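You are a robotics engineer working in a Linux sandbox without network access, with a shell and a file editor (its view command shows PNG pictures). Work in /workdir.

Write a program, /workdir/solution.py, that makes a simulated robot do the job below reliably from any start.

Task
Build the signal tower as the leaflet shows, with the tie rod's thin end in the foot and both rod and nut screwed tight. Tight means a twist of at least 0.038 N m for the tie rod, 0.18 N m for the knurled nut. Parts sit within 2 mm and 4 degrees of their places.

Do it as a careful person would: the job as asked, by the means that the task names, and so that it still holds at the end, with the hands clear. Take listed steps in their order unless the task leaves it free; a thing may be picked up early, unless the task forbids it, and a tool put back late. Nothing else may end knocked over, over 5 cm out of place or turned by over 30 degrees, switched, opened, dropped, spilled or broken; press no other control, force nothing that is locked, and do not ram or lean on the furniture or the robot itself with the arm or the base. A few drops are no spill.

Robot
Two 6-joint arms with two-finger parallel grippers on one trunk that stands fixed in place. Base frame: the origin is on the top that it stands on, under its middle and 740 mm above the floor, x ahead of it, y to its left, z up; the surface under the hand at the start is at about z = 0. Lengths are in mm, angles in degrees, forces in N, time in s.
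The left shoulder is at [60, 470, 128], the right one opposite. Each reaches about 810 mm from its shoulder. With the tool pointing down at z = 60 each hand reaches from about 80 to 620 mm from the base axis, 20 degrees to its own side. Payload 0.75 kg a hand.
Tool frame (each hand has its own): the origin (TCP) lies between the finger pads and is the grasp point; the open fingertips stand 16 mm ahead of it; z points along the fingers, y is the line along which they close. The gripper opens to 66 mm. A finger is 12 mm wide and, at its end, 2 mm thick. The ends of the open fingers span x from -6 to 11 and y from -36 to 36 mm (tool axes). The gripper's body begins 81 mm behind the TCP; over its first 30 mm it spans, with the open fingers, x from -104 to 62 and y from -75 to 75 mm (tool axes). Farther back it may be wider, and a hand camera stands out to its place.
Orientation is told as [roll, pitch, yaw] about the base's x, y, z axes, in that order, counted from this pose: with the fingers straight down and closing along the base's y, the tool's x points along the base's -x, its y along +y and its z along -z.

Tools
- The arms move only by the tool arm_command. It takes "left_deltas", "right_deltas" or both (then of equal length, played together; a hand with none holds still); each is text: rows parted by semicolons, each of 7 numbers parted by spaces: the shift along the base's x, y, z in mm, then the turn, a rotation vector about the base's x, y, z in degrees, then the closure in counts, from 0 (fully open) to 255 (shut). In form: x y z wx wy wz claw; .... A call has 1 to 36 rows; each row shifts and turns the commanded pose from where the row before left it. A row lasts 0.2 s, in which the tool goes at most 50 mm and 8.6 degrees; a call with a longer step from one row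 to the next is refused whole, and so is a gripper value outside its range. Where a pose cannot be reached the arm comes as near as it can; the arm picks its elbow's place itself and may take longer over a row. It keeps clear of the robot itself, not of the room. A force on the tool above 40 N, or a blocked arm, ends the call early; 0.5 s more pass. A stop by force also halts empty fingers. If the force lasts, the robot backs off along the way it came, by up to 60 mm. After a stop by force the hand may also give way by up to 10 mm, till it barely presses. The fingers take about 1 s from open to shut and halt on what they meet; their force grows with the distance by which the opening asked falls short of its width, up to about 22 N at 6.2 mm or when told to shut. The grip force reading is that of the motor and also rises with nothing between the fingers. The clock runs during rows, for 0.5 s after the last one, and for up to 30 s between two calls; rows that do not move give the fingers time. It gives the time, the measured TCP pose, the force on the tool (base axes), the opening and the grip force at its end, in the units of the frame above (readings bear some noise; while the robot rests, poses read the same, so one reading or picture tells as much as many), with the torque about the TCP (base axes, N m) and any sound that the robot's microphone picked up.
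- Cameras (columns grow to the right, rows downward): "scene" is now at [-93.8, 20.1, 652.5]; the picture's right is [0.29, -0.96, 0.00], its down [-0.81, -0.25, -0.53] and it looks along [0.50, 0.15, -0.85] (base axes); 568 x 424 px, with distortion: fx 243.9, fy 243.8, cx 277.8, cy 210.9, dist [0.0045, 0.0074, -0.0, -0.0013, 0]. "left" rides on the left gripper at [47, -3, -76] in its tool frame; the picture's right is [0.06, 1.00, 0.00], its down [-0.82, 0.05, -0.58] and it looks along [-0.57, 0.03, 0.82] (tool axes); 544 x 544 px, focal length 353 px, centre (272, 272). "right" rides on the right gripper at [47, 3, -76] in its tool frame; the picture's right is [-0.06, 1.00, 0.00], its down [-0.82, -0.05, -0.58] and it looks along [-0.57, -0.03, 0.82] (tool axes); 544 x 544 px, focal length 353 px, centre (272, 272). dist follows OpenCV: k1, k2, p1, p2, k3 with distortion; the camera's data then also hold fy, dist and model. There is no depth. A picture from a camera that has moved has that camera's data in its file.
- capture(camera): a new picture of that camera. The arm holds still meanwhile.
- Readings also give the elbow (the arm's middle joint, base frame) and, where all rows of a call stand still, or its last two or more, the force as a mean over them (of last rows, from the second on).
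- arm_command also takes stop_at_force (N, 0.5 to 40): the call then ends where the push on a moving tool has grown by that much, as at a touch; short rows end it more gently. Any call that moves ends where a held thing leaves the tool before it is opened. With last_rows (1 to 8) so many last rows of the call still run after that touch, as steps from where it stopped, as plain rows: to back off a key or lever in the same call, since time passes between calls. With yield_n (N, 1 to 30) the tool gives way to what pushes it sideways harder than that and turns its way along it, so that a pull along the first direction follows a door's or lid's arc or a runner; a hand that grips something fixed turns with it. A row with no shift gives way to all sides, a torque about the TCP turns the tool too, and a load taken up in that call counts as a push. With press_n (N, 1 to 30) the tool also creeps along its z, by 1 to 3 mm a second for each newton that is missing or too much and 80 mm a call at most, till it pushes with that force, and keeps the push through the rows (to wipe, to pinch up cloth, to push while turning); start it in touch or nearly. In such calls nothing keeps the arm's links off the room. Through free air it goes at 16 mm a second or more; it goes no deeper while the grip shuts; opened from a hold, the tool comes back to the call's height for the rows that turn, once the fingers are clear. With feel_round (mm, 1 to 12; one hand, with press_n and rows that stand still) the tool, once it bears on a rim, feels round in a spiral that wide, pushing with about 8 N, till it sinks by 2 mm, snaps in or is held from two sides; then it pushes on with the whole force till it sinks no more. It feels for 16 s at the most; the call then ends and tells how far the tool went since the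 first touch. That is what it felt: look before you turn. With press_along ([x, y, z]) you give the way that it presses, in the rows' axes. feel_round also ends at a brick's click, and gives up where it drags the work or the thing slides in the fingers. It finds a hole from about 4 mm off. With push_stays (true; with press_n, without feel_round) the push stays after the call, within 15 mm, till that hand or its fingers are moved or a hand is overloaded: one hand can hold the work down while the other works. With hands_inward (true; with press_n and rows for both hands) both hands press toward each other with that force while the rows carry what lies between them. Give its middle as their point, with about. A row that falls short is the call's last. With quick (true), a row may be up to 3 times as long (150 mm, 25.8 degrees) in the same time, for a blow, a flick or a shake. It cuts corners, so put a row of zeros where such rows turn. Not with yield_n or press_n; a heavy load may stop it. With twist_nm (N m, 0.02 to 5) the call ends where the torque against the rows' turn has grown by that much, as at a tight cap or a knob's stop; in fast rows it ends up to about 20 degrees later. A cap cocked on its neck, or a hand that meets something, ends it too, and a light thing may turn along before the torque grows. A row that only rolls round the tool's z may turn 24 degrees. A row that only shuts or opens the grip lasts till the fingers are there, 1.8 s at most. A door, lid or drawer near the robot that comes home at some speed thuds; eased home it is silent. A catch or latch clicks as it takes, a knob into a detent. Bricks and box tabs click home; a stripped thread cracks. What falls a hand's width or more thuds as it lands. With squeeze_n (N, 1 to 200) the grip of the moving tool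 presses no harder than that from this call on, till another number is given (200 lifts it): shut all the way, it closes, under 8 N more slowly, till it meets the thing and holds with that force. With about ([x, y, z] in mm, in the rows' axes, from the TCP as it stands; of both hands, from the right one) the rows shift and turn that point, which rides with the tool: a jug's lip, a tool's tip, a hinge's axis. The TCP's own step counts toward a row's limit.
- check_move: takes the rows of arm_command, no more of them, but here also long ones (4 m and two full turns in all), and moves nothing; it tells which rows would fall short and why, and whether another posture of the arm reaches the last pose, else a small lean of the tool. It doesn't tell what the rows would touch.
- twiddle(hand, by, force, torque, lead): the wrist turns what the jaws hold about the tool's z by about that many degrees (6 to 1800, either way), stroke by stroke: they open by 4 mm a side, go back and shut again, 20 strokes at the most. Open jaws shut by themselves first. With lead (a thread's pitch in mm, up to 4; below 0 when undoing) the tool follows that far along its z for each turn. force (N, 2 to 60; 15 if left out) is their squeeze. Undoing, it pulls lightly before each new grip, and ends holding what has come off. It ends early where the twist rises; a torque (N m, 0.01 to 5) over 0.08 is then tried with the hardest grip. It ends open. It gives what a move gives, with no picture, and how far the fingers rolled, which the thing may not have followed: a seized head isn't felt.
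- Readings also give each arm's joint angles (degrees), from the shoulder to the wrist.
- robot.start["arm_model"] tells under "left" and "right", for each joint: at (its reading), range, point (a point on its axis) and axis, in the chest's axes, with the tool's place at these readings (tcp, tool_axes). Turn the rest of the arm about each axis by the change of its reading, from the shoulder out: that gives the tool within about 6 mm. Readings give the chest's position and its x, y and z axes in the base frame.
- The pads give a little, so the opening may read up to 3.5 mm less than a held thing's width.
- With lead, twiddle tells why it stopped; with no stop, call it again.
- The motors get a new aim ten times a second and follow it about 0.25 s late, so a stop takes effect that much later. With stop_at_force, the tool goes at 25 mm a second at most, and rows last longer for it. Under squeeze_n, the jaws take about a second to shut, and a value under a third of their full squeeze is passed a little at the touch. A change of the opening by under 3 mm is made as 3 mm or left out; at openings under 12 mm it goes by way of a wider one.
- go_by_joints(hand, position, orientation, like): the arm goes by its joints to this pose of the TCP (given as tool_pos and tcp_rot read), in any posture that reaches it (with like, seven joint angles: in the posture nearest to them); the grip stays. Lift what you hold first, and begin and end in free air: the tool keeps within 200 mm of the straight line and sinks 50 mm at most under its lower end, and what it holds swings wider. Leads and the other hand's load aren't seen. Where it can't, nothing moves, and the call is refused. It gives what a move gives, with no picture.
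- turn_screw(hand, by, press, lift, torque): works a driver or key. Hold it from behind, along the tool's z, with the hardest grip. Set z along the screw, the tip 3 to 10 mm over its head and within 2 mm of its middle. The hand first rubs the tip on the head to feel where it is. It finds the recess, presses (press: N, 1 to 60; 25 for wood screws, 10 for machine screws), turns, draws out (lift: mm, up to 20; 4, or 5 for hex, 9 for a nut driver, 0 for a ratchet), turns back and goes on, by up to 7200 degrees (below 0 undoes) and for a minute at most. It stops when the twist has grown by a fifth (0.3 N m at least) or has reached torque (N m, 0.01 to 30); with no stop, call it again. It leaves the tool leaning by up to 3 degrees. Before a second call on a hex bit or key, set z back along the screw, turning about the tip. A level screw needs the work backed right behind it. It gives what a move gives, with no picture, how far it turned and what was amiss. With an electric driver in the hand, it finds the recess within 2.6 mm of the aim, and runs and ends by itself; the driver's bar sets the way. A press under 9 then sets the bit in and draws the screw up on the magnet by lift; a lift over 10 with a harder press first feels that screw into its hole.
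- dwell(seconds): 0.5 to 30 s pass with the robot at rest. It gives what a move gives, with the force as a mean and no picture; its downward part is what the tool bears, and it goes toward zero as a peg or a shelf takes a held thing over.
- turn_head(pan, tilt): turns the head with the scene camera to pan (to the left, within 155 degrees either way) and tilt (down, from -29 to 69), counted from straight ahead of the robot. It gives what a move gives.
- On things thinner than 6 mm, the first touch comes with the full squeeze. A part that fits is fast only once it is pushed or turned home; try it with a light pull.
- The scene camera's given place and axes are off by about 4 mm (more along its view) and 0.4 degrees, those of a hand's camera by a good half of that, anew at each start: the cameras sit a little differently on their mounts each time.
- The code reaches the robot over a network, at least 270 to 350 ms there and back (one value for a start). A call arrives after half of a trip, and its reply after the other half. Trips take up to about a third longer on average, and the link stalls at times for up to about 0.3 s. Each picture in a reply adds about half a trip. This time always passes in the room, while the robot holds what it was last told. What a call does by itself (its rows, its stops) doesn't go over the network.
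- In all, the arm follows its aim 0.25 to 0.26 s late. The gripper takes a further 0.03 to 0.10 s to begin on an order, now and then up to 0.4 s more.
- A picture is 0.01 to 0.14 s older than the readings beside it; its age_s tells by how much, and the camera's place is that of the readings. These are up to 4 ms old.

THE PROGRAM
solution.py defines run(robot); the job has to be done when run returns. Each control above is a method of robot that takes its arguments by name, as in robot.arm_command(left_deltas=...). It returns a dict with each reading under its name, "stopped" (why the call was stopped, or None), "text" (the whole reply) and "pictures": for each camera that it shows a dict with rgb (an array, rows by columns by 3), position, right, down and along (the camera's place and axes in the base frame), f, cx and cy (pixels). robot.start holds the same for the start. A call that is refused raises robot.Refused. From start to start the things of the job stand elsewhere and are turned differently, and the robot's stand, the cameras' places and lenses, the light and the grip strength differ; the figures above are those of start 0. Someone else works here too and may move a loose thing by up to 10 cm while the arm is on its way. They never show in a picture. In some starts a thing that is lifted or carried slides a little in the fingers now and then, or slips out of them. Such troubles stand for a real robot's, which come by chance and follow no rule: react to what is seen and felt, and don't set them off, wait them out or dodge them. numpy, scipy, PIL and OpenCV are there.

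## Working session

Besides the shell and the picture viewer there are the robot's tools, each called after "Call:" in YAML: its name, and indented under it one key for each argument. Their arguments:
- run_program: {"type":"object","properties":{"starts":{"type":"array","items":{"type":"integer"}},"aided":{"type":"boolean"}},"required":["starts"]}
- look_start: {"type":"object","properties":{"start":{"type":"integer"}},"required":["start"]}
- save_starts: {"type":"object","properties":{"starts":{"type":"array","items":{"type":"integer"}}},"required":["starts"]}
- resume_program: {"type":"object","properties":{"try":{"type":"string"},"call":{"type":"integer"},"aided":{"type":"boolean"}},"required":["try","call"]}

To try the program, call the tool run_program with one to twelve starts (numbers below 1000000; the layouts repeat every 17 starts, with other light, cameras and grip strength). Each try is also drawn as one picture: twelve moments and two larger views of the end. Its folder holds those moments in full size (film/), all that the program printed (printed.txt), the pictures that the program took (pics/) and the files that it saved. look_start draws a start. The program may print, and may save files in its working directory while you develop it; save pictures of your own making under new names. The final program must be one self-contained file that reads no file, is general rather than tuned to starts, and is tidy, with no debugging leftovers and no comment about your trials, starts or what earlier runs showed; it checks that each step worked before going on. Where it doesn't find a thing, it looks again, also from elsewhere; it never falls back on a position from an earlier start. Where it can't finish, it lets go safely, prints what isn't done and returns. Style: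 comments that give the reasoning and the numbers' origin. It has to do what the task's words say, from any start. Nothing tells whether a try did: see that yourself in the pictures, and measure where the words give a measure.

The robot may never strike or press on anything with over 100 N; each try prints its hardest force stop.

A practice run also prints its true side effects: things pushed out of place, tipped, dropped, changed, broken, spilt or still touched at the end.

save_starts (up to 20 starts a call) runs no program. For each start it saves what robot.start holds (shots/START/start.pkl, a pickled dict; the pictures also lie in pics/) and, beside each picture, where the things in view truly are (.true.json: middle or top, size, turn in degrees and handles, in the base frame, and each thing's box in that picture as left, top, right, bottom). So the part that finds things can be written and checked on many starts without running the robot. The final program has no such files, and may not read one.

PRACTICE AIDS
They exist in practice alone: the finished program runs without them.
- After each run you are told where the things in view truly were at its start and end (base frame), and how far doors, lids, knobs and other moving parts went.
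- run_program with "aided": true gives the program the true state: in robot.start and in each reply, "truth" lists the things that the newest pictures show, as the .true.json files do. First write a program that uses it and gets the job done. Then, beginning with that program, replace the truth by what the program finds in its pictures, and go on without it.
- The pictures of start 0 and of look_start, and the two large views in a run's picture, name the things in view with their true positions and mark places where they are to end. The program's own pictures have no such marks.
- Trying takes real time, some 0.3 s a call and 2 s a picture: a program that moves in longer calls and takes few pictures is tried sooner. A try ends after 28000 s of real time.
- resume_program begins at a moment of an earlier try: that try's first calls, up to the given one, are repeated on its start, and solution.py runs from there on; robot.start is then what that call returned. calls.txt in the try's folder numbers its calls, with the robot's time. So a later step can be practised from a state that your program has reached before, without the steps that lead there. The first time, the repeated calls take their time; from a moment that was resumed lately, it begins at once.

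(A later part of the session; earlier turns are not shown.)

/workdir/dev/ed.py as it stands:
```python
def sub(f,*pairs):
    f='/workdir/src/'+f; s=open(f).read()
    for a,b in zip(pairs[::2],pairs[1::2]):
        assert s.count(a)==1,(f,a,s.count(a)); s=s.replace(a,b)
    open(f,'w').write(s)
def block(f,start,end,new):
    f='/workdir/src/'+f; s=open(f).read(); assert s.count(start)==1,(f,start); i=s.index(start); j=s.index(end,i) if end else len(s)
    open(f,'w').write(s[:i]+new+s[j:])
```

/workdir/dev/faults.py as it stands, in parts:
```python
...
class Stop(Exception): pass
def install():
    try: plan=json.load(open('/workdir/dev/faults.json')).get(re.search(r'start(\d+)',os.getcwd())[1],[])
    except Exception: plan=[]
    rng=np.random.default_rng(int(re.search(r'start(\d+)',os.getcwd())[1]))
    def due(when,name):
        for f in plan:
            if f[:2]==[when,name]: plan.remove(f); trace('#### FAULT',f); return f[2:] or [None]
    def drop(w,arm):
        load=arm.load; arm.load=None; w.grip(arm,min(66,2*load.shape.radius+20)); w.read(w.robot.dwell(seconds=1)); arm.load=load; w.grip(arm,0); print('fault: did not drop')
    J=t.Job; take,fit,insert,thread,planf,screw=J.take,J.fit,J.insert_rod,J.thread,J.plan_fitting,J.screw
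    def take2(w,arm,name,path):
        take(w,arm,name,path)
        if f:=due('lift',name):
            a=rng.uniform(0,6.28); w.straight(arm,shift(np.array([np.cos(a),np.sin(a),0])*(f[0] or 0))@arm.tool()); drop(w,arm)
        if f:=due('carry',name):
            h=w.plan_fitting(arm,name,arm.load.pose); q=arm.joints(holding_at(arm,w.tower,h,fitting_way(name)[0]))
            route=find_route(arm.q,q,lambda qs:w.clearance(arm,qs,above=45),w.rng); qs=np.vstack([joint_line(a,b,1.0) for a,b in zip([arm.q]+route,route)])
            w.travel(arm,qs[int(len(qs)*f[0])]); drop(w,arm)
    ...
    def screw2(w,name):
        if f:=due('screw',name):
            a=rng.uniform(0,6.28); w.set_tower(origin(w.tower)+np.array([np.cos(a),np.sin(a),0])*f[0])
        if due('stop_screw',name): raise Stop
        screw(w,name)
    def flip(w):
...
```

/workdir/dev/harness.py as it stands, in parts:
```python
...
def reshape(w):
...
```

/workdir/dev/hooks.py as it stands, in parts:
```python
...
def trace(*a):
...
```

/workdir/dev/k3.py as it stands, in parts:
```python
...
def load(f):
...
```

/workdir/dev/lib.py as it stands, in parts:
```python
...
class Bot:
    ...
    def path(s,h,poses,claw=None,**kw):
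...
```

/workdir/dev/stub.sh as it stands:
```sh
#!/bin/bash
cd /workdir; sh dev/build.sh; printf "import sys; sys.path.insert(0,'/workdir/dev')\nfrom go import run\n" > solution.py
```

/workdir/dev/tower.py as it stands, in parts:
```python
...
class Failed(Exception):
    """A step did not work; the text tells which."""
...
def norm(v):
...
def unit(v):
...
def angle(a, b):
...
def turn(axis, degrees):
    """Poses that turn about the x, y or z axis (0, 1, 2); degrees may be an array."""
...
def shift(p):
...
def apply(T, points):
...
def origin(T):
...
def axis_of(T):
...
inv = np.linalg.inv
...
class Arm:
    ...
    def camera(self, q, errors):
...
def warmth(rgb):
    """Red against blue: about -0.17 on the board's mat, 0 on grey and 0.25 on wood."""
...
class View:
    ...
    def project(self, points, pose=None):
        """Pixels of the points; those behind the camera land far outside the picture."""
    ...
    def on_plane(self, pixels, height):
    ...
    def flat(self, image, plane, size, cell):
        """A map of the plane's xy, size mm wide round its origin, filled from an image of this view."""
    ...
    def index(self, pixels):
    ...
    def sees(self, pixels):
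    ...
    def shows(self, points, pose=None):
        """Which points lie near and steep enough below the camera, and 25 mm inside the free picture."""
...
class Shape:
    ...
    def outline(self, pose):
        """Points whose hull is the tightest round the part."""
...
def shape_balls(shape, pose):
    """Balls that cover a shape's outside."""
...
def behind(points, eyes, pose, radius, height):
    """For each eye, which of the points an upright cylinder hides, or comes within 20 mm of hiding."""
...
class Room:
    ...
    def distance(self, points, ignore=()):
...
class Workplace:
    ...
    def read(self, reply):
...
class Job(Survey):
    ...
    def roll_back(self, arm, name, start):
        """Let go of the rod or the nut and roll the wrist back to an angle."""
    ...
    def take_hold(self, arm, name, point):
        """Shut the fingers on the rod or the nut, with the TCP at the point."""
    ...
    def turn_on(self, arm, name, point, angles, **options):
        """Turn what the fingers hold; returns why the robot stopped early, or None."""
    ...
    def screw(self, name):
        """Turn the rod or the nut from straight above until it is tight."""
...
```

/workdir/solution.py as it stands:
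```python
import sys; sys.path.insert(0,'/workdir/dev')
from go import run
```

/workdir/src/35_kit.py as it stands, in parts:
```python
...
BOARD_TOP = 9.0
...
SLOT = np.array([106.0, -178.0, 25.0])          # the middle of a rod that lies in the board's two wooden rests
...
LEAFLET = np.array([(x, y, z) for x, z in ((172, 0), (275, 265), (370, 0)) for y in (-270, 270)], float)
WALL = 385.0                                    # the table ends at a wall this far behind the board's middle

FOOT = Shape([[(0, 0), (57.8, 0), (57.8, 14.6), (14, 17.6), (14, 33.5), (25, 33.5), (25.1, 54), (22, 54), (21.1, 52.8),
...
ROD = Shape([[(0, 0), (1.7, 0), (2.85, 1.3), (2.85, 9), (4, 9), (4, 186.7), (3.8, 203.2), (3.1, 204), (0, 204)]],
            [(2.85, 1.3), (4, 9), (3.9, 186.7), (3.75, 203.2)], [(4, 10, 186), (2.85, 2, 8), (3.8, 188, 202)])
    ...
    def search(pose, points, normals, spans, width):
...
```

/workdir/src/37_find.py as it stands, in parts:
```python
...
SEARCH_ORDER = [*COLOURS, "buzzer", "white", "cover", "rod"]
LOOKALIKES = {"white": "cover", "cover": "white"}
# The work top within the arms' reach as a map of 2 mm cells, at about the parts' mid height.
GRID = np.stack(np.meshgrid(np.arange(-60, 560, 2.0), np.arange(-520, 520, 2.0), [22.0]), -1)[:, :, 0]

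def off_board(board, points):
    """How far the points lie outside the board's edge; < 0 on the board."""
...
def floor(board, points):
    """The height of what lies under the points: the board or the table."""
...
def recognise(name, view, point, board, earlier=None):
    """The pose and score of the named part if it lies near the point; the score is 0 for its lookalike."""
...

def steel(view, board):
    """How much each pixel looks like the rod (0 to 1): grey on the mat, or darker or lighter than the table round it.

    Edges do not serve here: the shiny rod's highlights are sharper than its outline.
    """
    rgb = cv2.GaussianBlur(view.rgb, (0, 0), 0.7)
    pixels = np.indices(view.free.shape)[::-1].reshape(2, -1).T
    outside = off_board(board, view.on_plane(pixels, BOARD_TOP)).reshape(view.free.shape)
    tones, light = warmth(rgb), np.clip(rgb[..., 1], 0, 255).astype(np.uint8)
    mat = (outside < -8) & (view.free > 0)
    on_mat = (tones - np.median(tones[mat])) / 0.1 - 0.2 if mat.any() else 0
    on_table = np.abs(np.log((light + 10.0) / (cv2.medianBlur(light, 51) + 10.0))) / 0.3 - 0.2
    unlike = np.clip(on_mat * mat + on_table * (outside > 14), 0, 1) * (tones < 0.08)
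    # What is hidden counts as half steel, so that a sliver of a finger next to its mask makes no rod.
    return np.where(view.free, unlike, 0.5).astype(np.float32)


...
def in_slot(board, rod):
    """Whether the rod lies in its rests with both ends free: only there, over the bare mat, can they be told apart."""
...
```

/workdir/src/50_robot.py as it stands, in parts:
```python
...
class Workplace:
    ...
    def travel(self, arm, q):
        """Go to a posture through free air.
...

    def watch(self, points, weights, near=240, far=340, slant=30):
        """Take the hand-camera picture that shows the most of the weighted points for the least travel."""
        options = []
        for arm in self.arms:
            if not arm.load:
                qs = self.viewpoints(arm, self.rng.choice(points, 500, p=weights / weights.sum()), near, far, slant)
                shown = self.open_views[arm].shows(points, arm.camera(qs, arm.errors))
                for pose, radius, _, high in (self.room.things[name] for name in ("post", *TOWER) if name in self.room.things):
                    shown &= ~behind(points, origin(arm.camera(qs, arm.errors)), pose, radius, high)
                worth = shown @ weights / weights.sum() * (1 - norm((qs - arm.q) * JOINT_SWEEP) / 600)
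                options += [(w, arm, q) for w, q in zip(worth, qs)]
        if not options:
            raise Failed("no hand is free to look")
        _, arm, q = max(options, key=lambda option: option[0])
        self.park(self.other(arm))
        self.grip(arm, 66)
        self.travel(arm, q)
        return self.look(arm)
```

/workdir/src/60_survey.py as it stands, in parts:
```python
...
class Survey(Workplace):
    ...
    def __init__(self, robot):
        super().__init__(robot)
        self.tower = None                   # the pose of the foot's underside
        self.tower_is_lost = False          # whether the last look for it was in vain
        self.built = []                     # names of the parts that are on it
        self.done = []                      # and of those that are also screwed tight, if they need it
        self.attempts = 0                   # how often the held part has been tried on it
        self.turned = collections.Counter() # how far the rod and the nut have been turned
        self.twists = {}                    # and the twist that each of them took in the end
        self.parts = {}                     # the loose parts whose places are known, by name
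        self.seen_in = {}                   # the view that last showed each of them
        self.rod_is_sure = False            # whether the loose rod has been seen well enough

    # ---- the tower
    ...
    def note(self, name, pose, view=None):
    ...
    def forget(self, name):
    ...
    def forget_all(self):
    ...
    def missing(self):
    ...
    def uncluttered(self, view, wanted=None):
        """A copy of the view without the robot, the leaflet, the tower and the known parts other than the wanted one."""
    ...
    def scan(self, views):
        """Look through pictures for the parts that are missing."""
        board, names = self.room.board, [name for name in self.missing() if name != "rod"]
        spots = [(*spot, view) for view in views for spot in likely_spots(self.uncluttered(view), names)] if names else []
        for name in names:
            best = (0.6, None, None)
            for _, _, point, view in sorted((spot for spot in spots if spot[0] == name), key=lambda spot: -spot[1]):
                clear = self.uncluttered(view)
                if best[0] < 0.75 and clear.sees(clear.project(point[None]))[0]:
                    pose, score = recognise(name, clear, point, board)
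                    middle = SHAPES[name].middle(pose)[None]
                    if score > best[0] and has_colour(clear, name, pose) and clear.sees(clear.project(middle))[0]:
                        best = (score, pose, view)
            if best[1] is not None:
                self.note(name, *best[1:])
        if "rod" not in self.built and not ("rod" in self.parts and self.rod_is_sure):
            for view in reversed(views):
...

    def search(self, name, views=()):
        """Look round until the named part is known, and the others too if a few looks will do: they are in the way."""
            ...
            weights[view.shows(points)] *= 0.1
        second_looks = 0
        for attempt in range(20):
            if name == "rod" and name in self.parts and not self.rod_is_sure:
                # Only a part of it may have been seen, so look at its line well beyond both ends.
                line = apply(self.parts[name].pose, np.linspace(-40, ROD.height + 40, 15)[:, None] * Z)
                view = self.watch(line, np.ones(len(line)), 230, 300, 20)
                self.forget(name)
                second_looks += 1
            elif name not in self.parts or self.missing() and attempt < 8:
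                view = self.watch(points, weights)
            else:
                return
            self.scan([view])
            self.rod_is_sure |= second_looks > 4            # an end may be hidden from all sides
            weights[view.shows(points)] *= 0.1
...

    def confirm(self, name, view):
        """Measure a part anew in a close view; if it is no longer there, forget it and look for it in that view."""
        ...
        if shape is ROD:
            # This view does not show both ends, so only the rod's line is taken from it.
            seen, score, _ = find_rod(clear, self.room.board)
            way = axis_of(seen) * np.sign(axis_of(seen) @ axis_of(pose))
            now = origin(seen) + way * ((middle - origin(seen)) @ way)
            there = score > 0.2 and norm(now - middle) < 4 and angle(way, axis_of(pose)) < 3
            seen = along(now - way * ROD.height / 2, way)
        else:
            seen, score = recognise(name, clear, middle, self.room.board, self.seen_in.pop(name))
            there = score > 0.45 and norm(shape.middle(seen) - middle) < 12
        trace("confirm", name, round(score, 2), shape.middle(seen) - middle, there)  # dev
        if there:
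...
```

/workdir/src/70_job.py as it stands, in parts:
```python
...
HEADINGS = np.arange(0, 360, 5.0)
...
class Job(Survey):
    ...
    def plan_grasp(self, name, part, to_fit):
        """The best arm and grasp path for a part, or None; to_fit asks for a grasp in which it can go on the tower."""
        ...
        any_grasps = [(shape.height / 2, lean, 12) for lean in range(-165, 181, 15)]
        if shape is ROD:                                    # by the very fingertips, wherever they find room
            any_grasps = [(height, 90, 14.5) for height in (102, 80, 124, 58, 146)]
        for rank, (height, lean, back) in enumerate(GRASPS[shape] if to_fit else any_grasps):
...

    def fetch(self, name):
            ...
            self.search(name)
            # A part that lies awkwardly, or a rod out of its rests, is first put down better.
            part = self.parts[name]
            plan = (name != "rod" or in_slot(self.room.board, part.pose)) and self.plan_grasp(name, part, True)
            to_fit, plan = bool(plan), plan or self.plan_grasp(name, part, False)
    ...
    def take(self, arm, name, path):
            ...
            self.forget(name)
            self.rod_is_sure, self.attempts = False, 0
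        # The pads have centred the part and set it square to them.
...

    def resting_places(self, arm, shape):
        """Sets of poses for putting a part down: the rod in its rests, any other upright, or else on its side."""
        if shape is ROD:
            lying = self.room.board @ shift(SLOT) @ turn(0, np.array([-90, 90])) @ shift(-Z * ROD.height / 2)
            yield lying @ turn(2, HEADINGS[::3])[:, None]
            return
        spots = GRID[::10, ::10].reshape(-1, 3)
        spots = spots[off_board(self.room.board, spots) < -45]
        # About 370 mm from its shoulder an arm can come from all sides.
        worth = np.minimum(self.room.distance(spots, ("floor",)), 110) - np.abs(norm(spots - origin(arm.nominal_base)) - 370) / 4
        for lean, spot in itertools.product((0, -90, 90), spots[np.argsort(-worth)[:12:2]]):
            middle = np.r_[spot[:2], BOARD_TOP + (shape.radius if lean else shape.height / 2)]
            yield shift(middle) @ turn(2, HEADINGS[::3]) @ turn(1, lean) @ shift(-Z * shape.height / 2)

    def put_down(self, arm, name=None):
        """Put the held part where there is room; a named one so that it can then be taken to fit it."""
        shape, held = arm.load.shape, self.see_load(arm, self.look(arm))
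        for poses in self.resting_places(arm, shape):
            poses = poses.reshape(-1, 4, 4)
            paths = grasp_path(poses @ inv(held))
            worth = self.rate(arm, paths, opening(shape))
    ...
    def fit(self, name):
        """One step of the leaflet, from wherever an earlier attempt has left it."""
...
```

```bash
cd /workdir; cp -r src dev/src_v2; python3 - <<'E'
import sys; sys.path.insert(0,'dev')
from ed import *
block('37_find.py','def steel(view, board):',None,'''class RodView:
    """A view in which the loose rod is sought. Edges do not serve for it: its highlights are sharper than its outline."""

    def __init__(self, view, board):
        self.view, self.eye = view, origin(view.pose)
        rgb = cv2.GaussianBlur(view.rgb, (0, 0), 0.7)
        pixels = np.indices(view.free.shape)[::-1].reshape(2, -1).T
        outside = off_board(board, view.on_plane(pixels, BOARD_TOP)).reshape(view.free.shape)
        # The table's own edges, which would pass for a rod, lie more than 200 mm from the board.
        self.mat, self.table = (outside < -8) & (view.free > 0), (outside > 14) & (outside < 200)
        # Steel is grey on the mat, and darker or lighter than the table round it.
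        tones, light = warmth(rgb), np.clip(rgb[..., 1], 0, 255).astype(np.uint8)
        on_mat = (tones - np.median(tones[self.mat])) / 0.1 - 0.2 if self.mat.any() else 0
        on_table = np.abs(np.log((light + 10.0) / (cv2.medianBlur(light, 51) + 10.0))) / 0.3 - 0.2
        steel = np.clip(on_mat * self.mat + on_table * self.table, 0, 1) * (tones < 0.08)
        # What is hidden counts as half steel, so that a sliver of a finger next to its mask makes no rod.
        self.steel = np.where(view.free, steel, 0.5).astype(np.float32)

    def match(self, plane, headings, size, cell):
        """Lay the rod's outline on a map of the plane; returns the best match and the pose of the rod's middle, x along it."""
        x, y = np.meshgrid(np.arange(-108, 108.1, cell), np.arange(-10, 10.1, cell))
        corners = ROD.sections[0][1:-1]
        radius = np.interp(x + ROD.height / 2, corners[:, 1], corners[:, 0], left=-cell, right=-cell)
        body = np.clip((radius - np.abs(y)) / cell + 0.5, 0, 1)
        template = ((body * 1.7 - 0.7) / body.sum()).astype(np.float32)
        matches = []
        for frame in plane @ turn(2, headings):
            votes = cv2.matchTemplate(self.view.flat(self.steel, frame, size, cell), template, cv2.TM_CCORR)
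            _, best, _, at = cv2.minMaxLoc(votes)
            matches.append((best, frame @ shift(np.r_[(np.array(at) - (np.array(votes.shape[::-1]) - 1) / 2) * cell, 0])))
        return max(matches, key=lambda match: match[0])

    def match_near(self, ends):
        """The best match close to a rod with these ends, the thin one first."""
        way, plane = unit(ends[1] - ends[0]), shift(ends.mean(0))
        side = unit(np.cross(self.eye - ends[0], way))
        plane[:3, :3] = np.c_[way, side, np.cross(way, side)]
        return self.match(plane, np.arange(-2, 2.1, 0.25), (232, 30), 0.5)

    @functools.cached_property
    def line(self):
        """Two pixels on the line in the picture that looks most like the rod."""
        table = shift(self.view.on_plane(self.view.centre[None], 15)[0])
        return self.view.project(apply(self.match(table, np.arange(0, 180, 2.5), (620, 440), 2)[1], np.array([-60 * X, 60 * X])))

    def support(self, ends):
        """How well the view bears out a rod between each pair of ends: 0.6 in full view, 0 if it is hidden, -0.3 if not there."""
        points = np.linspace(ends[:, 0], ends[:, 1], 34, axis=1)
        side = unit(np.cross(ends[:, 1] - ends[:, 0], self.eye - ends[:, 0]))[:, None]
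        pixels = self.view.project(points)
        step, at = self.view.project(points + side) - pixels, self.view.index(pixels)
        a, b, c, d = (self.steel[self.view.index(pixels + mm * step)] for mm in (-6, -2.7, 2.7, 6))
        stripe = np.maximum((b + c) / 2 - np.maximum(a, d), 0)
        # On the grey table the rod may hardly show, so there its absence counts less.
        return ((stripe - 0.3 * self.mat[at] - 0.08 * self.table[at]) * self.view.sees(pixels)).mean(1)

    def thin_end_lead(self, ends):
        """How much better the rod matches with its thin end at the first of the ends; 0 unless both show over the mat."""
        beyond = self.view.project(ends + 6 * unit(ends - ends[::-1]))
        if not (self.view.sees(beyond) & self.mat[self.view.index(beyond)]).all():
            return 0.0
        return self.match_near(ends)[0] - self.match_near(ends[::-1])[0]


def rod_ends(middles, ways):
    return middles[..., None, :] + unit(ways)[..., None, :] * np.array([[-0.5], [0.5]]) * ROD.height


def rod_pose(ends):
    """The pose of a rod with its thin end at the first of the ends; its y is level."""
    way = ends[1] - ends[0]
    return shift(ends[0]) @ turn(2, np.degrees(np.arctan2(way[1], way[0]))) @ turn(1, angle(way, Z))


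def place_rod(views, board, rng):
    """The ends of the loose rod that agree best with all the views, and each view's support for them.

    Out of its rests it may lean on anything, so both ends are tried at all heights along each view's line.
    """
    def worth(ends):
        points = np.linspace(ends[:, 0], ends[:, 1], 3, axis=1)
        air = points[..., 2] - ROD.radius - floor(board, points)
        # It does not sink in; and where the views leave its height open, it lies low.
        return sum(view.support(ends) for view in views) + np.minimum(air.min(1), 0) / 20 - air.mean(1) / 1500

    draws = []
    for view in views:
        a, b = (view.view.on_plane(np.tile(pixel, (2000, 1)), 4 + 80 * rng.uniform(size=2000) ** 2) for pixel in view.line)
        draws.append(rod_ends((a + b) / 2 + unit(b - a) * rng.uniform(-90, 90, (2000, 1)), b - a))
    ends = np.vstack(draws)
    for spread in (4, 3, 2, 1.5, 1, 1, 0.7, 0.5):           # keep the best and draw closer round them
        best = np.repeat(ends[np.argsort(-worth(ends))[:30]], 25, 0)
        a, b = np.moveaxis(best + rng.normal(size=best.shape) * rng.uniform(0, spread, (len(best), 1, 1)) * [1, 1, 2], 1, 0)
        ends = rod_ends((a + b) / 2 + unit(b - a) * rng.normal(0, 3 * spread, (len(a), 1)), b - a)
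    ends = ends[worth(ends).argmax()]
    # An end that seems to hover by a millimetre or two lies on what is under it.
    lying = floor(board, ends) + ROD.radius
    ends[:, 2] = np.where(ends[:, 2] < lying + 2.5, lying, ends[:, 2])
    return ends, np.array([view.support(ends[None])[0] for view in views])
''')
sub('35_kit.py','''WALL = 385.0                                    # the table ends at a wall this far behind the board's middle
''','''WALL = 385.0                                    # the table ends at a wall this far behind the board's middle
''')
sub('60_survey.py','''        self.rod_is_sure = False            # whether the loose rod has been seen well enough
''','''        self.rod_lead = None                # how clearly the loose rod's thin end showed; None until it is measured
''')
block('60_survey.py','''        if "rod" not in self.built and not ("rod" in self.parts and self.rod_is_sure):''','''    def search(self, name, views=()):''','''        if "rod" in self.missing():
            fits = [place_rod([RodView(self.uncluttered(view), board)], board, self.rng) for view in views]
            ends, support = max(fits, key=lambda fit: fit[1][0])
            if support[0] > 0.15:
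                self.note("rod", rod_pose(ends))
                self.rod_lead = None

    def measure_rod(self):
        """Look at the loose rod from either side in turn, until its height and its thin end are clear."""
        board, pose, views = self.room.board, self.parts["rod"].pose, []
        ends = rod_ends(ROD.middle(pose), axis_of(pose))
        for side in (1, -1, 1, -1, 1):
            # Only a part of it may have been seen, so look at its line well beyond both ends.
            line = np.linspace(*(ends + 40 * unit(ends - ends[::-1])), 15)
            view = self.watch(line, np.ones(len(line)), 230, 300, 30, side * pose[:3, 1])
            views.append(RodView(self.uncluttered(view, "rod"), board))
            ends, supports = place_rod(views, board, self.rng)
            trace("measure rod", np.round(supports * 100), apply(inv(board), ends).round(1).tolist(), [round(1000 * v.thin_end_lead(ends), 1) for v in views])  # dev
            if supports.max() < 0.2:
                self.forget("rod")
                return
            sights = np.array([np.cross(ends[0] - v.eye, ends[1] - v.eye) for v, s in zip(views, supports) if s > 0.15])
            # The thin end lacks about a hundredth of the outline's area, and leads by half of that in each view.
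            lead = sum(view.thin_end_lead(ends) for view in views)
            trace("   base", angle(sights[:, None], sights).max().round())  # dev
            if angle(sights[:, None], sights).max() > 20 and (abs(lead) > 0.006 or not lead and len(views) > 2):
                break
        self.note("rod", rod_pose(ends if lead >= 0 else ends[::-1]))
        self.rod_lead = abs(lead)

''')
block('60_survey.py','''        second_looks = 0
''','''    def confirm(self, name, view):''','''        for attempt in range(20):
            if name == "rod" and name in self.parts and self.rod_lead is None:
                self.measure_rod()
            if name in self.parts and (attempt >= 8 or not self.missing()):
                return
            view = self.watch(points, weights)
            self.scan([view])
            weights[view.shows(points)] *= 0.1
            if attempt == 12 and name not in self.parts:    # another part may have been taken for it, or noted in its place
                self.forget_all()
        raise Failed(f"the {name} was not found")

''')
block('60_survey.py','''            # This view does not show both ends, so only''','''        else:
            seen, score = recognise(name, clear''','''            # This view does not show both ends, so only the rod's line is taken from it.
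            close = RodView(clear, self.room.board)
            line = close.match_near(rod_ends(middle, axis_of(pose)))[1]
            ends = rod_ends(origin(line) + line[:3, 0] * ((middle - origin(line)) @ line[:3, 0]), line[:3, 0])
            seen, score = rod_pose(ends), close.support(ends[None])[0]
            there = score > 0.1 and norm(ends.mean(0) - middle) < 4
''')
sub('50_robot.py','''    def watch(self, points, weights, near=240, far=340, slant=30):
        """Take the hand-camera picture that shows the most of the weighted points for the least travel."""''',
'''    def watch(self, points, weights, near=240, far=340, slant=30, side=np.zeros(3)):
        """Take the hand-camera picture that shows the most of the weighted points for the least travel, best from a given side."""''',
'''                shown = self.open_views[arm].shows(points, arm.camera(qs, arm.errors))
''','''                cameras = arm.camera(qs, arm.errors)
                shown = self.open_views[arm].shows(points, cameras)
''','''behind(points, origin(arm.camera(qs, arm.errors)), pose, radius, high)''','''behind(points, origin(cameras), pose, radius, high)''',
'''                options += [(w, arm, q) for w, q in zip(worth, qs)]''','''                worth *= 1 + np.minimum(unit(origin(cameras) - points.mean(0)) @ side, 0.3)
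                options += [(w, arm, q) for w, q in zip(worth, qs)]''')
sub('70_job.py','''            any_grasps = [(height, 90, 14.5) for height in (102, 80, 124, 58, 146)]''','''            any_grasps = [(height, 90, back) for height in (102, 80, 124, 58, 146) for back in (10, 14.5)]''',
'''        if shape is ROD:                                    # by the very fingertips, wherever they find room''','''        if shape is ROD:                                    # by the fingertips, wherever they find room''',
'''            # A part that lies awkwardly, or a rod out of its rests, is first put down better.
            part = self.parts[name]
            plan = (name != "rod" or in_slot(self.room.board, part.pose)) and self.plan_grasp(name, part, True)''',
'''            # A part that lies awkwardly, or a rod whose ends could not be told apart, is first put down better.
            part = self.parts[name]
            plan = (name != "rod" or self.rod_lead) and self.plan_grasp(name, part, True)''',
'''            self.rod_is_sure, self.attempts = False, 0''','''            self.rod_lead, self.attempts = None, 0''')
block('70_job.py','''    def resting_places(self, arm, shape):''','''    def put_down(self''','''    def resting_places(self, arm, shape):
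        """Sets of free poses for putting a part down: the rod in its rests, any other upright, or else on its side."""
        def free(poses, *ignore):
            return poses[self.room.distance(apply(poses, shape_balls(shape, np.eye(4))[:, :3]), ("floor", *ignore)).min(-1) > 15]

        if shape is ROD:
            lying = self.room.board @ shift(SLOT) @ turn(0, np.array([-90, 90])) @ shift(-Z * ROD.height / 2)
            yield free(lying @ turn(2, HEADINGS[::3])[:, None], "rest 0", "rest 1")
        spots = GRID[::10, ::10].reshape(-1, 3)
        spots = spots[off_board(self.room.board, spots) < -45]
        # About 370 mm from its shoulder an arm can come from all sides.
        worth = np.minimum(self.room.distance(spots, ("floor",)), 110) - np.abs(norm(spots - origin(arm.nominal_base)) - 370) / 4
        for lean, spot in itertools.product((0, -90, 90)[shape is ROD:], spots[np.argsort(-worth)[:24:2]]):
            # The fingertips may reach 8 mm past the rod's middle.
            middle = np.r_[spot[:2], BOARD_TOP + (max(shape.radius, 9) if lean else shape.height / 2)]
            poses = free(shift(middle) @ turn(2, HEADINGS[::3]) @ turn(1, lean) @ shift(-Z * shape.height / 2))
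            yield poses[(off_board(self.room.board, apply(poses, np.array([0 * Z, shape.height * Z]))) < -20).all(1)]

''')
sub('70_job.py','''        for poses in self.resting_places(arm, shape):
            poses = poses.reshape(-1, 4, 4)
''','''        for poses in filter(len, self.resting_places(arm, shape)):
''')
E
sh dev/stub.sh; grep -n "rod_is_sure\|in_slot\|find_rod(\|WALL" src/*.py; cat dev/build.sh
cat > dev/k6.py <<'E'
from k3 import *
import glob,time
rng=np.random.default_rng(0); np.set_printoptions(precision=2,suppress=True,linewidth=220)
for f in sys.argv[1:] or sorted(glob.glob('rods/*.pkl')):
    w,vs,c,t=load(f); B=w.room.board; print(f,apply(inv(B),c[None])[0].round(),t['tilt'])
    good=[]; s1=[]
    for v in vs:
        u=RodView(w.uncluttered(v,'rod'),B); e,s=place_rod([u],B,rng); n=unit(np.cross(e[0]-u.eye,e[1]-u.eye)); hit=abs((c-e[0])@n)<3
        if hit and s[0]>0.15: good.append((u,n*np.sign((e[1]-e[0])@[.3,1,0])))
        elif s[0]>0.05: s1.append(f"{s[0]:.2f}{'*' if hit else ' '}")
    pairs=[(a[0],b[0],angle(a[1],b[1])) for i,a in enumerate(good) for b in good[:i] if 20<angle(a[1],b[1])<100][:3]
    print('   weak',*s1,'good',len(good))
    for a,b,base in pairs:
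        t0=time.time(); e,s=place_rod([a,b],B,rng); e=e if (e[1]-e[0])@[.3,1,0]>0 else e[::-1]; d=e.mean(0)-c; ax=unit(e[1]-e[0])
        print('   ',s,'base',round(base),'along',round(d@ax,1),'err',(d-ax*(d@ax)).round(1),'tilt',round(angle(ax,Z),1),'thin',np.array([u.thin_end_lead(e)*1000 for u in (a,b)]).round(1),round(time.time()-t0,1))
E
cd dev; time python3 k6.py
```

```text
src/35_kit.py:14:WALL = 385.0                                    # the table ends at a wall this far behind the board's middle
src/40_room.py:75:        d = np.minimum(d, WALL - 25 - x)                    # seen only from afar, so with 25 mm to spare
#!/bin/bash
cd /workdir; cat src/[0-9]*.py > dev/tower.py
rods/045_start83_87.pkl [  82. -132.   13.] 90
   weak 0.11* good 13
    [0.41 0.58] base 32 along 2.2 err [0.3 0.  0. ] tilt 90.0 thin [0. 0.] 0.3
    [0.38 0.6 ] base 28 along 1.4 err [0.5 0.  0. ] tilt 90.0 thin [0. 0.] 0.3
    [0.39 0.6 ] base 32 along 1.5 err [0.5 0.  0. ] tilt 90.0 thin [0. 0.] 0.3
rods/046_start83_91.pkl [  82. -133.   13.] 90
   weak 0.10  good 7
rods/046_start87_93.pkl [ 10. -14.  53.] 66
   weak good 6
    [0.34 0.28] base 21 along -6.4 err [ 1.6 -0.6  3.5] tilt 115.3 thin [0. 0.] 0.3
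    [0.35 0.29] base 34 along -1.9 err [0.5 0.1 1. ] tilt 114.1 thin [0. 0.] 0.3
    [0.33 0.3 ] base 55 along -4.0 err [0.7 0.5 1.4] tilt 114.9 thin [0. 0.] 0.3
rods/046_start88_128.pkl [ 104. -163.   25.] 90
   weak good 5
rods/046_start88_77.pkl [ 106. -178.   25.] 90
   weak good 8
    [0.15 0.46] base 29 along 7.2 err [-0.3  0.2  2.8] tilt 94.2 thin [0. 0.] 0.3
    [0.16 0.64] base 35 along -3.3 err [-1.3  0.   0.7] tilt 90.2 thin [ 0.  -4.6] 0.4
    [0.17 0.64] base 25 along -3.9 err [-1.2  0.  -0.2] tilt 88.5 thin [ 0.  -4.6] 0.4
rods/046_start89_136.pkl [  91. -185.   29.] 90
   weak good 7
    [0.57 0.6 ] base 39 along 0.5 err [ 0.8 -0.  -0. ] tilt 89.7 thin [-4.8 -2.2] 0.5
    [0.18 0.6 ] base 45 along -5.9 err [1.3 0.  1.5] tilt 91.7 thin [ 0.  -4.8] 0.4
    [0.25 0.61] base 36 along -1.4 err [ 0.8 -0.  -0.2] tilt 90.0 thin [-6.4 -4.5] 0.5
rods/046_start89_185.pkl [  95. -185.   29.] 90
   weak good 3
rods/046_start89_214.pkl [ 105. -186.   25.] 90
   weak good 8
    [0.58 0.61] base 28 along -1.7 err [ 0.4 -0.   0.1] tilt 91.6 thin [-3.  -3.2] 0.5
    [0.61 0.63] base 22 along 0.3 err [ 0.8 -0.1 -1. ] tilt 92.1 thin [-2.  -2.3] 0.5
    [0.62 0.25] base 21 along 0.8 err [ 0.9 -0.1 -1. ] tilt 92.8 thin [-1.  0.] 0.4
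rods/046_start89_89.pkl [  95. -183.   29.] 90
   weak good 7
    [0.18 0.55] base 38 along -0.7 err [-0.6  0.  -0.4] tilt 89.6 thin [ 0.  -4.1] 0.4
    [0.18 0.63] base 33 along -4.5 err [-0.3  0.2 -2.8] tilt 86.9 thin [ 0.  -5.5] 0.4
    [0.37 0.53] base 44 along 2.6 err [-0.1 -0.   1.1] tilt 89.8 thin [ 0.  -4.6] 0.4
rods/046_start90_93.pkl [  56. -128.   13.] 90
   weak good 4
rods/047_start86_98.pkl [-32. 102.  43.] 107
   weak good 15
    [0.35 0.16] base 25 along -28.2 err [-1.2 -0.8 -1.8] tilt 112.3 thin [0. 0.] 0.3
    [0.43 0.33] base 37 along -5.2 err [-0.8 -0.  -0.1] tilt 108.0 thin [0. 0.] 0.3
    [0.44 0.47] base 21 along -2.6 err [-0.9  0.2  0.5] tilt 107.9 thin [0. 0.] 0.4
rods/047_start87_89.pkl [-14.  67.  13.] 90
   weak 0.06* good 4
    [0.54 0.15] base 43 along -3.2 err [0.  0.1 0. ] tilt 90.0 thin [-3.7  0. ] 0.4
    [0.37 0.19] base 35 along -1.2 err [0.1 0.4 0. ] tilt 90.0 thin [0. 0.] 0.3
rods/047_start91_88.pkl [ 23. -38.  13.] 90
   weak 0.08  good 15
    [0.45 0.38] base 23 along -2.2 err [-0.   0.1  0. ] tilt 90.0 thin [-2.2 -1.5] 0.5
    [0.38 0.34] base 28 along -1.3 err [ 0.  -0.1  0. ] tilt 90.0 thin [ 0. -1.] 0.4
    [0.39 0.33] base 23 along -5.6 err [-0.1  0.2  0. ] tilt 90.0 thin [0. 0.] 0.2
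rods/047_start93_85.pkl [ 132. -184.   16.] 82
   weak 0.09  0.09  0.09  good 8
    [0.22 0.25] base 34 along 1.1 err [-0.3  0.3  1.1] tilt 97.3 thin [0. 0.] 0.3
    [0.22 0.28] base 39 along 0.3 err [0.  0.1 0.8] tilt 97.2 thin [0. 0.] 0.3
    [0.25 0.28] base 21 along 0.9 err [0.5 0.1 2. ] tilt 97.8 thin [0. 0.] 0.3
rods/047_start94_94.pkl [-127.   73.   37.] 109
   weak 0.15  good 5
    [0.33 0.22] base 26 along -26.0 err [0.3 0.6 0.6] tilt 110.2 thin [0. 0.] 0.3
    [0.23 0.31] base 21 along -22.5 err [0.3 0.7 0.6] tilt 110.1 thin [0. 0.] 0.3
rods/047_start95_372.pkl [-12. -63.  13.] 90
   weak 0.08* 0.13  good 4
    [0.26 0.2 ] base 25 along 4.1 err [ 0.  -0.6  0. ] tilt 90.0 thin [5.3 0. ] 0.3
rods/047_start95_84.pkl [ 101. -180.   27.] 92
   weak 0.14  good 14
    [0.26 0.59] base 31 along 5.3 err [ 0.1 -0.   0.5] tilt 89.1 thin [ 0.  -0.8] 0.3
    [0.28 0.6 ] base 27 along 4.3 err [-0.2 -0.   0.2] tilt 89.1 thin [ 0.  -2.5] 0.3
    [0.27 0.61] base 31 along 3.4 err [ 0.1 -0.1  1.6] tilt 88.0 thin [ 0.  -3.6] 0.3
real	1m19.142s
user	1m38.107s
sys	0m0.828s
```

```bash
cd /workdir; python3 - <<'E'
import sys; sys.path.insert(0,'dev')
from ed import *
block('37_find.py','''        points = np.linspace(ends[:, 0], ends[:, 1], 34, axis=1)''','''    def thin_end_lead''','''        marks = np.r_[-7, -4.5, -2, 2, 4.5, np.linspace(7, ROD.height - 7, 30), ROD.height + np.array([-4.5, -2, 2, 4.5, 7])]
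        way = unit(ends[:, 1] - ends[:, 0])[:, None]
        points = ends[:, :1] + marks[:, None] * way
        pixels = self.view.project(points)
        step, at = self.view.project(points + unit(np.cross(way, self.eye - points))) - pixels, self.view.index(pixels)
        a, b, c, d = (self.steel[self.view.index(pixels + mm * step)] for mm in (-6, -2.7, 2.7, 6))
        # A stripe should show, and none beyond the ends; on the grey table its absence counts less.
        stripe = np.maximum((b + c) / 2 - np.maximum(a, d), 0) - 0.3 * self.mat[at] - 0.08 * self.table[at]
        return (stripe * self.view.sees(pixels)) @ np.sign(marks * (ROD.height - marks)) / len(marks)

''')
sub('60_survey.py','if s > 0.15])','if s > supports.max() / 2])')
E
sh dev/stub.sh; cd dev; sed -i 's/s\[0\]>0.15: good/s[0]>0.2: good/' k6.py; time python3 k6.py
```

```text
rods/045_start83_87.pkl [  82. -132.   13.] 90
   weak 0.12* good 13
    [0.33 0.51] base 32 along -1.4 err [0.4 0.  0. ] tilt 90.0 thin [0. 0.] 0.4
    [0.32 0.5 ] base 28 along 1.7 err [0.3 0.  0. ] tilt 90.0 thin [0. 0.] 0.3
    [0.33 0.53] base 32 along -8.0 err [0.3 0.  0. ] tilt 90.0 thin [0. 0.] 0.3
rods/046_start83_91.pkl [  82. -133.   13.] 90
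   weak 0.11  good 7
rods/046_start87_93.pkl [ 10. -14.  53.] 66
   weak good 6
    [0.28 0.24] base 22 along -2.4 err [ 0.8 -0.3  1.9] tilt 114.8 thin [0. 0.] 0.5
    [0.32 0.25] base 34 along -1.4 err [0.4 0.1 0.9] tilt 114.0 thin [0. 0.] 0.3
    [0.31 0.3 ] base 56 along -1.0 err [0.7 0.2 1.5] tilt 114.3 thin [0. 0.] 0.3
rods/046_start88_128.pkl [ 104. -163.   25.] 90
   weak good 5
rods/046_start88_77.pkl [ 106. -178.   25.] 90
   weak 0.19* good 7
    [0.39 0.6 ] base 25 along 0.2 err [-1.5  0.  -0.3] tilt 90.4 thin [ 0.  -3.7] 0.5
rods/046_start89_136.pkl [  91. -185.   29.] 90
   weak 0.20* good 6
    [0.56 0.56] base 39 along -2.5 err [ 0.8 -0.  -0.1] tilt 89.9 thin [-4.7 -2.3] 0.4
    [0.29 0.56] base 36 along -2.8 err [ 0.7 -0.   0.1] tilt 90.2 thin [-6.4 -4.7] 0.5
    [0.43 0.57] base 24 along -2.1 err [ 1.   0.  -0.7] tilt 88.9 thin [ 0.  -2.2] 0.5
rods/046_start89_185.pkl [  95. -185.   29.] 90
   weak good 3
rods/046_start89_214.pkl [ 105. -186.   25.] 90
   weak good 8
    [0.55 0.58] base 28 along 1.5 err [ 0.4 -0.  -0.1] tilt 91.5 thin [-2.8 -3.2] 0.6
    [0.55 0.56] base 22 along -1.6 err [ 0.9 -0.  -1.1] tilt 91.3 thin [-2.4 -3.3] 0.6
    [0.56 0.24] base 21 along -1.4 err [ 1.  -0.  -0.9] tilt 91.5 thin [-2.6  0. ] 0.4
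rods/046_start89_89.pkl [  95. -183.   29.] 90
   weak 0.19* good 6
    [0.31 0.53] base 44 along -1.2 err [-0.   0.   0.6] tilt 90.4 thin [ 0.  -3.8] 0.4
    [0.32 0.54] base 39 along 0.0 err [ 0.1 -0.   0. ] tilt 90.2 thin [ 0.  -5.5] 0.4
    [0.41 0.33] base 27 along 0.2 err [0.1 0.  0.1] tilt 90.4 thin [0. 0.] 0.4
rods/046_start90_93.pkl [  56. -128.   13.] 90
   weak good 4
rods/047_start86_98.pkl [-32. 102.  43.] 107
   weak 0.18* good 14
    [0.42 0.27] base 37 along 0.9 err [-0.8  0.2  0.6] tilt 107.3 thin [0. 0.] 0.4
    [0.39 0.41] base 21 along -0.3 err [-0.4 -0.1 -0.3] tilt 107.0 thin [0. 0.] 0.4
    [0.39 0.26] base 30 along 1.4 err [-0.7  0.2  0.6] tilt 107.2 thin [0. 0.] 0.4
rods/047_start87_89.pkl [-14.  67.  13.] 90
   weak 0.18* 0.08* good 3
rods/047_start91_88.pkl [ 23. -38.  13.] 90
   weak 0.08  good 15
    [0.41 0.36] base 23 along -1.0 err [-0.   0.1  0. ] tilt 90.0 thin [-2.2 -1.4] 0.5
    [0.35 0.38] base 28 along -1.5 err [-0.   0.1  0. ] tilt 90.0 thin [ 0.  -1.7] 0.3
    [0.33 0.32] base 23 along -2.9 err [-0.2  0.4  0. ] tilt 90.0 thin [0. 0.] 0.4
rods/047_start93_85.pkl [ 132. -184.   16.] 82
   weak 0.08  0.18* 0.11  0.19* 0.09  good 6
    [0.22 0.26] base 34 along -0.5 err [0.4 0.1 2.6] tilt 95.7 thin [0. 0.] 0.4
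    [0.23 0.29] base 39 along -1.8 err [0.2 0.  1. ] tilt 97.5 thin [0. 0.] 0.3
    [0.25 0.24] base 21 along -1.1 err [ 0.3 -0.1  0.3] tilt 97.0 thin [0. 0.] 0.4
rods/047_start94_94.pkl [-127.   73.   37.] 109
   weak 0.17* 0.19* 0.13  good 3
    [0.28 0.2 ] base 26 along -23.0 err [0.3 1.  1.1] tilt 109.9 thin [0. 0.] 0.3
    [0.21 0.27] base 21 along -18.8 err [ 0.4  0.3 -0.2] tilt 109.8 thin [0. 0.] 0.4
rods/047_start95_372.pkl [-12. -63.  13.] 90
   weak 0.06* 0.14  good 4
    [0.24 0.23] base 25 along 2.4 err [ 0.  -0.8  0. ] tilt 90.0 thin [5.5 0. ] 0.4
rods/047_start95_84.pkl [ 101. -180.   27.] 92
   weak 0.15  good 14
    [0.26 0.56] base 31 along -2.1 err [ 0.1 -0.1  1.6] tilt 87.9 thin [ 0.  -1.8] 0.4
    [0.26 0.57] base 27 along -2.0 err [-0.  -0.1  2.4] tilt 87.0 thin [ 0.  -5.3] 0.5
    [0.24 0.59] base 31 along 1.4 err [-0.2 -0.  -0.1] tilt 88.9 thin [ 0.  -2.5] 0.4
real	1m22.489s
user	1m41.798s
sys	0m0.825s
```

```bash
cd /workdir; python3 - <<'E'
import sys,json; sys.path.insert(0,'dev')
from ed import *
sub('60_survey.py','if support[0] > 0.15:','if support[0] > LEAST_SUPPORT:','if supports.max() < 0.2:','if supports.max() < LEAST_SUPPORT:')
sub('37_find.py','''LOOKALIKES = {"white": "cover", "cover": "white"}
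''','''LOOKALIKES = {"white": "cover", "cover": "white"}
LEAST_SUPPORT = 0.16                            # for the rod in a view; the lettering on the mat gets almost as much
''','0.6 in full view, 0 if it is hidden, -0.3 if not there','0.55 in full view, 0 if it is hidden, -0.2 if not there')
f={"86":[["over","rod",10],["stop_screw","rod"]],"87":[["carry","rod",0.8],["stop_screw","rod"]],"91":[["carry","rod",0.5],["stop_screw","rod"]],"93":[["stop_screw","rod"]],
"94":[["over","rod",4],["stop_screw","rod"]],"95":[["stop_screw","rod"]],"96":[["lift","rod",90],["stop_screw","rod"]],"97":[["carry","rod",0.3],["stop_screw","rod"]]}
json.dump(f,open('dev/faults.json','w'))
s=open('dev/faults.py').read()
s=s.replace("if due('stop_screw',name): raise Stop\n        screw(w,name)","screw(w,name)")
s=s.replace("    J.take,J.fit,","    rd=J.run_down\n    def rd2(w,arm,name,point):\n        if any(f[:2]==['stop_screw',name] for f in plan):\n            w.roll_back(arm,name,-150); w.take_hold(arm,name,point); w.turn_on(arm,name,point,[-140]); raise Stop\n        rd(w,arm,name,point)\n    J.run_down=rd2\n    J.take,J.fit,")
open('dev/faults.py','w').write(s)
E
sh dev/stub.sh
```

```text
(no output)
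```

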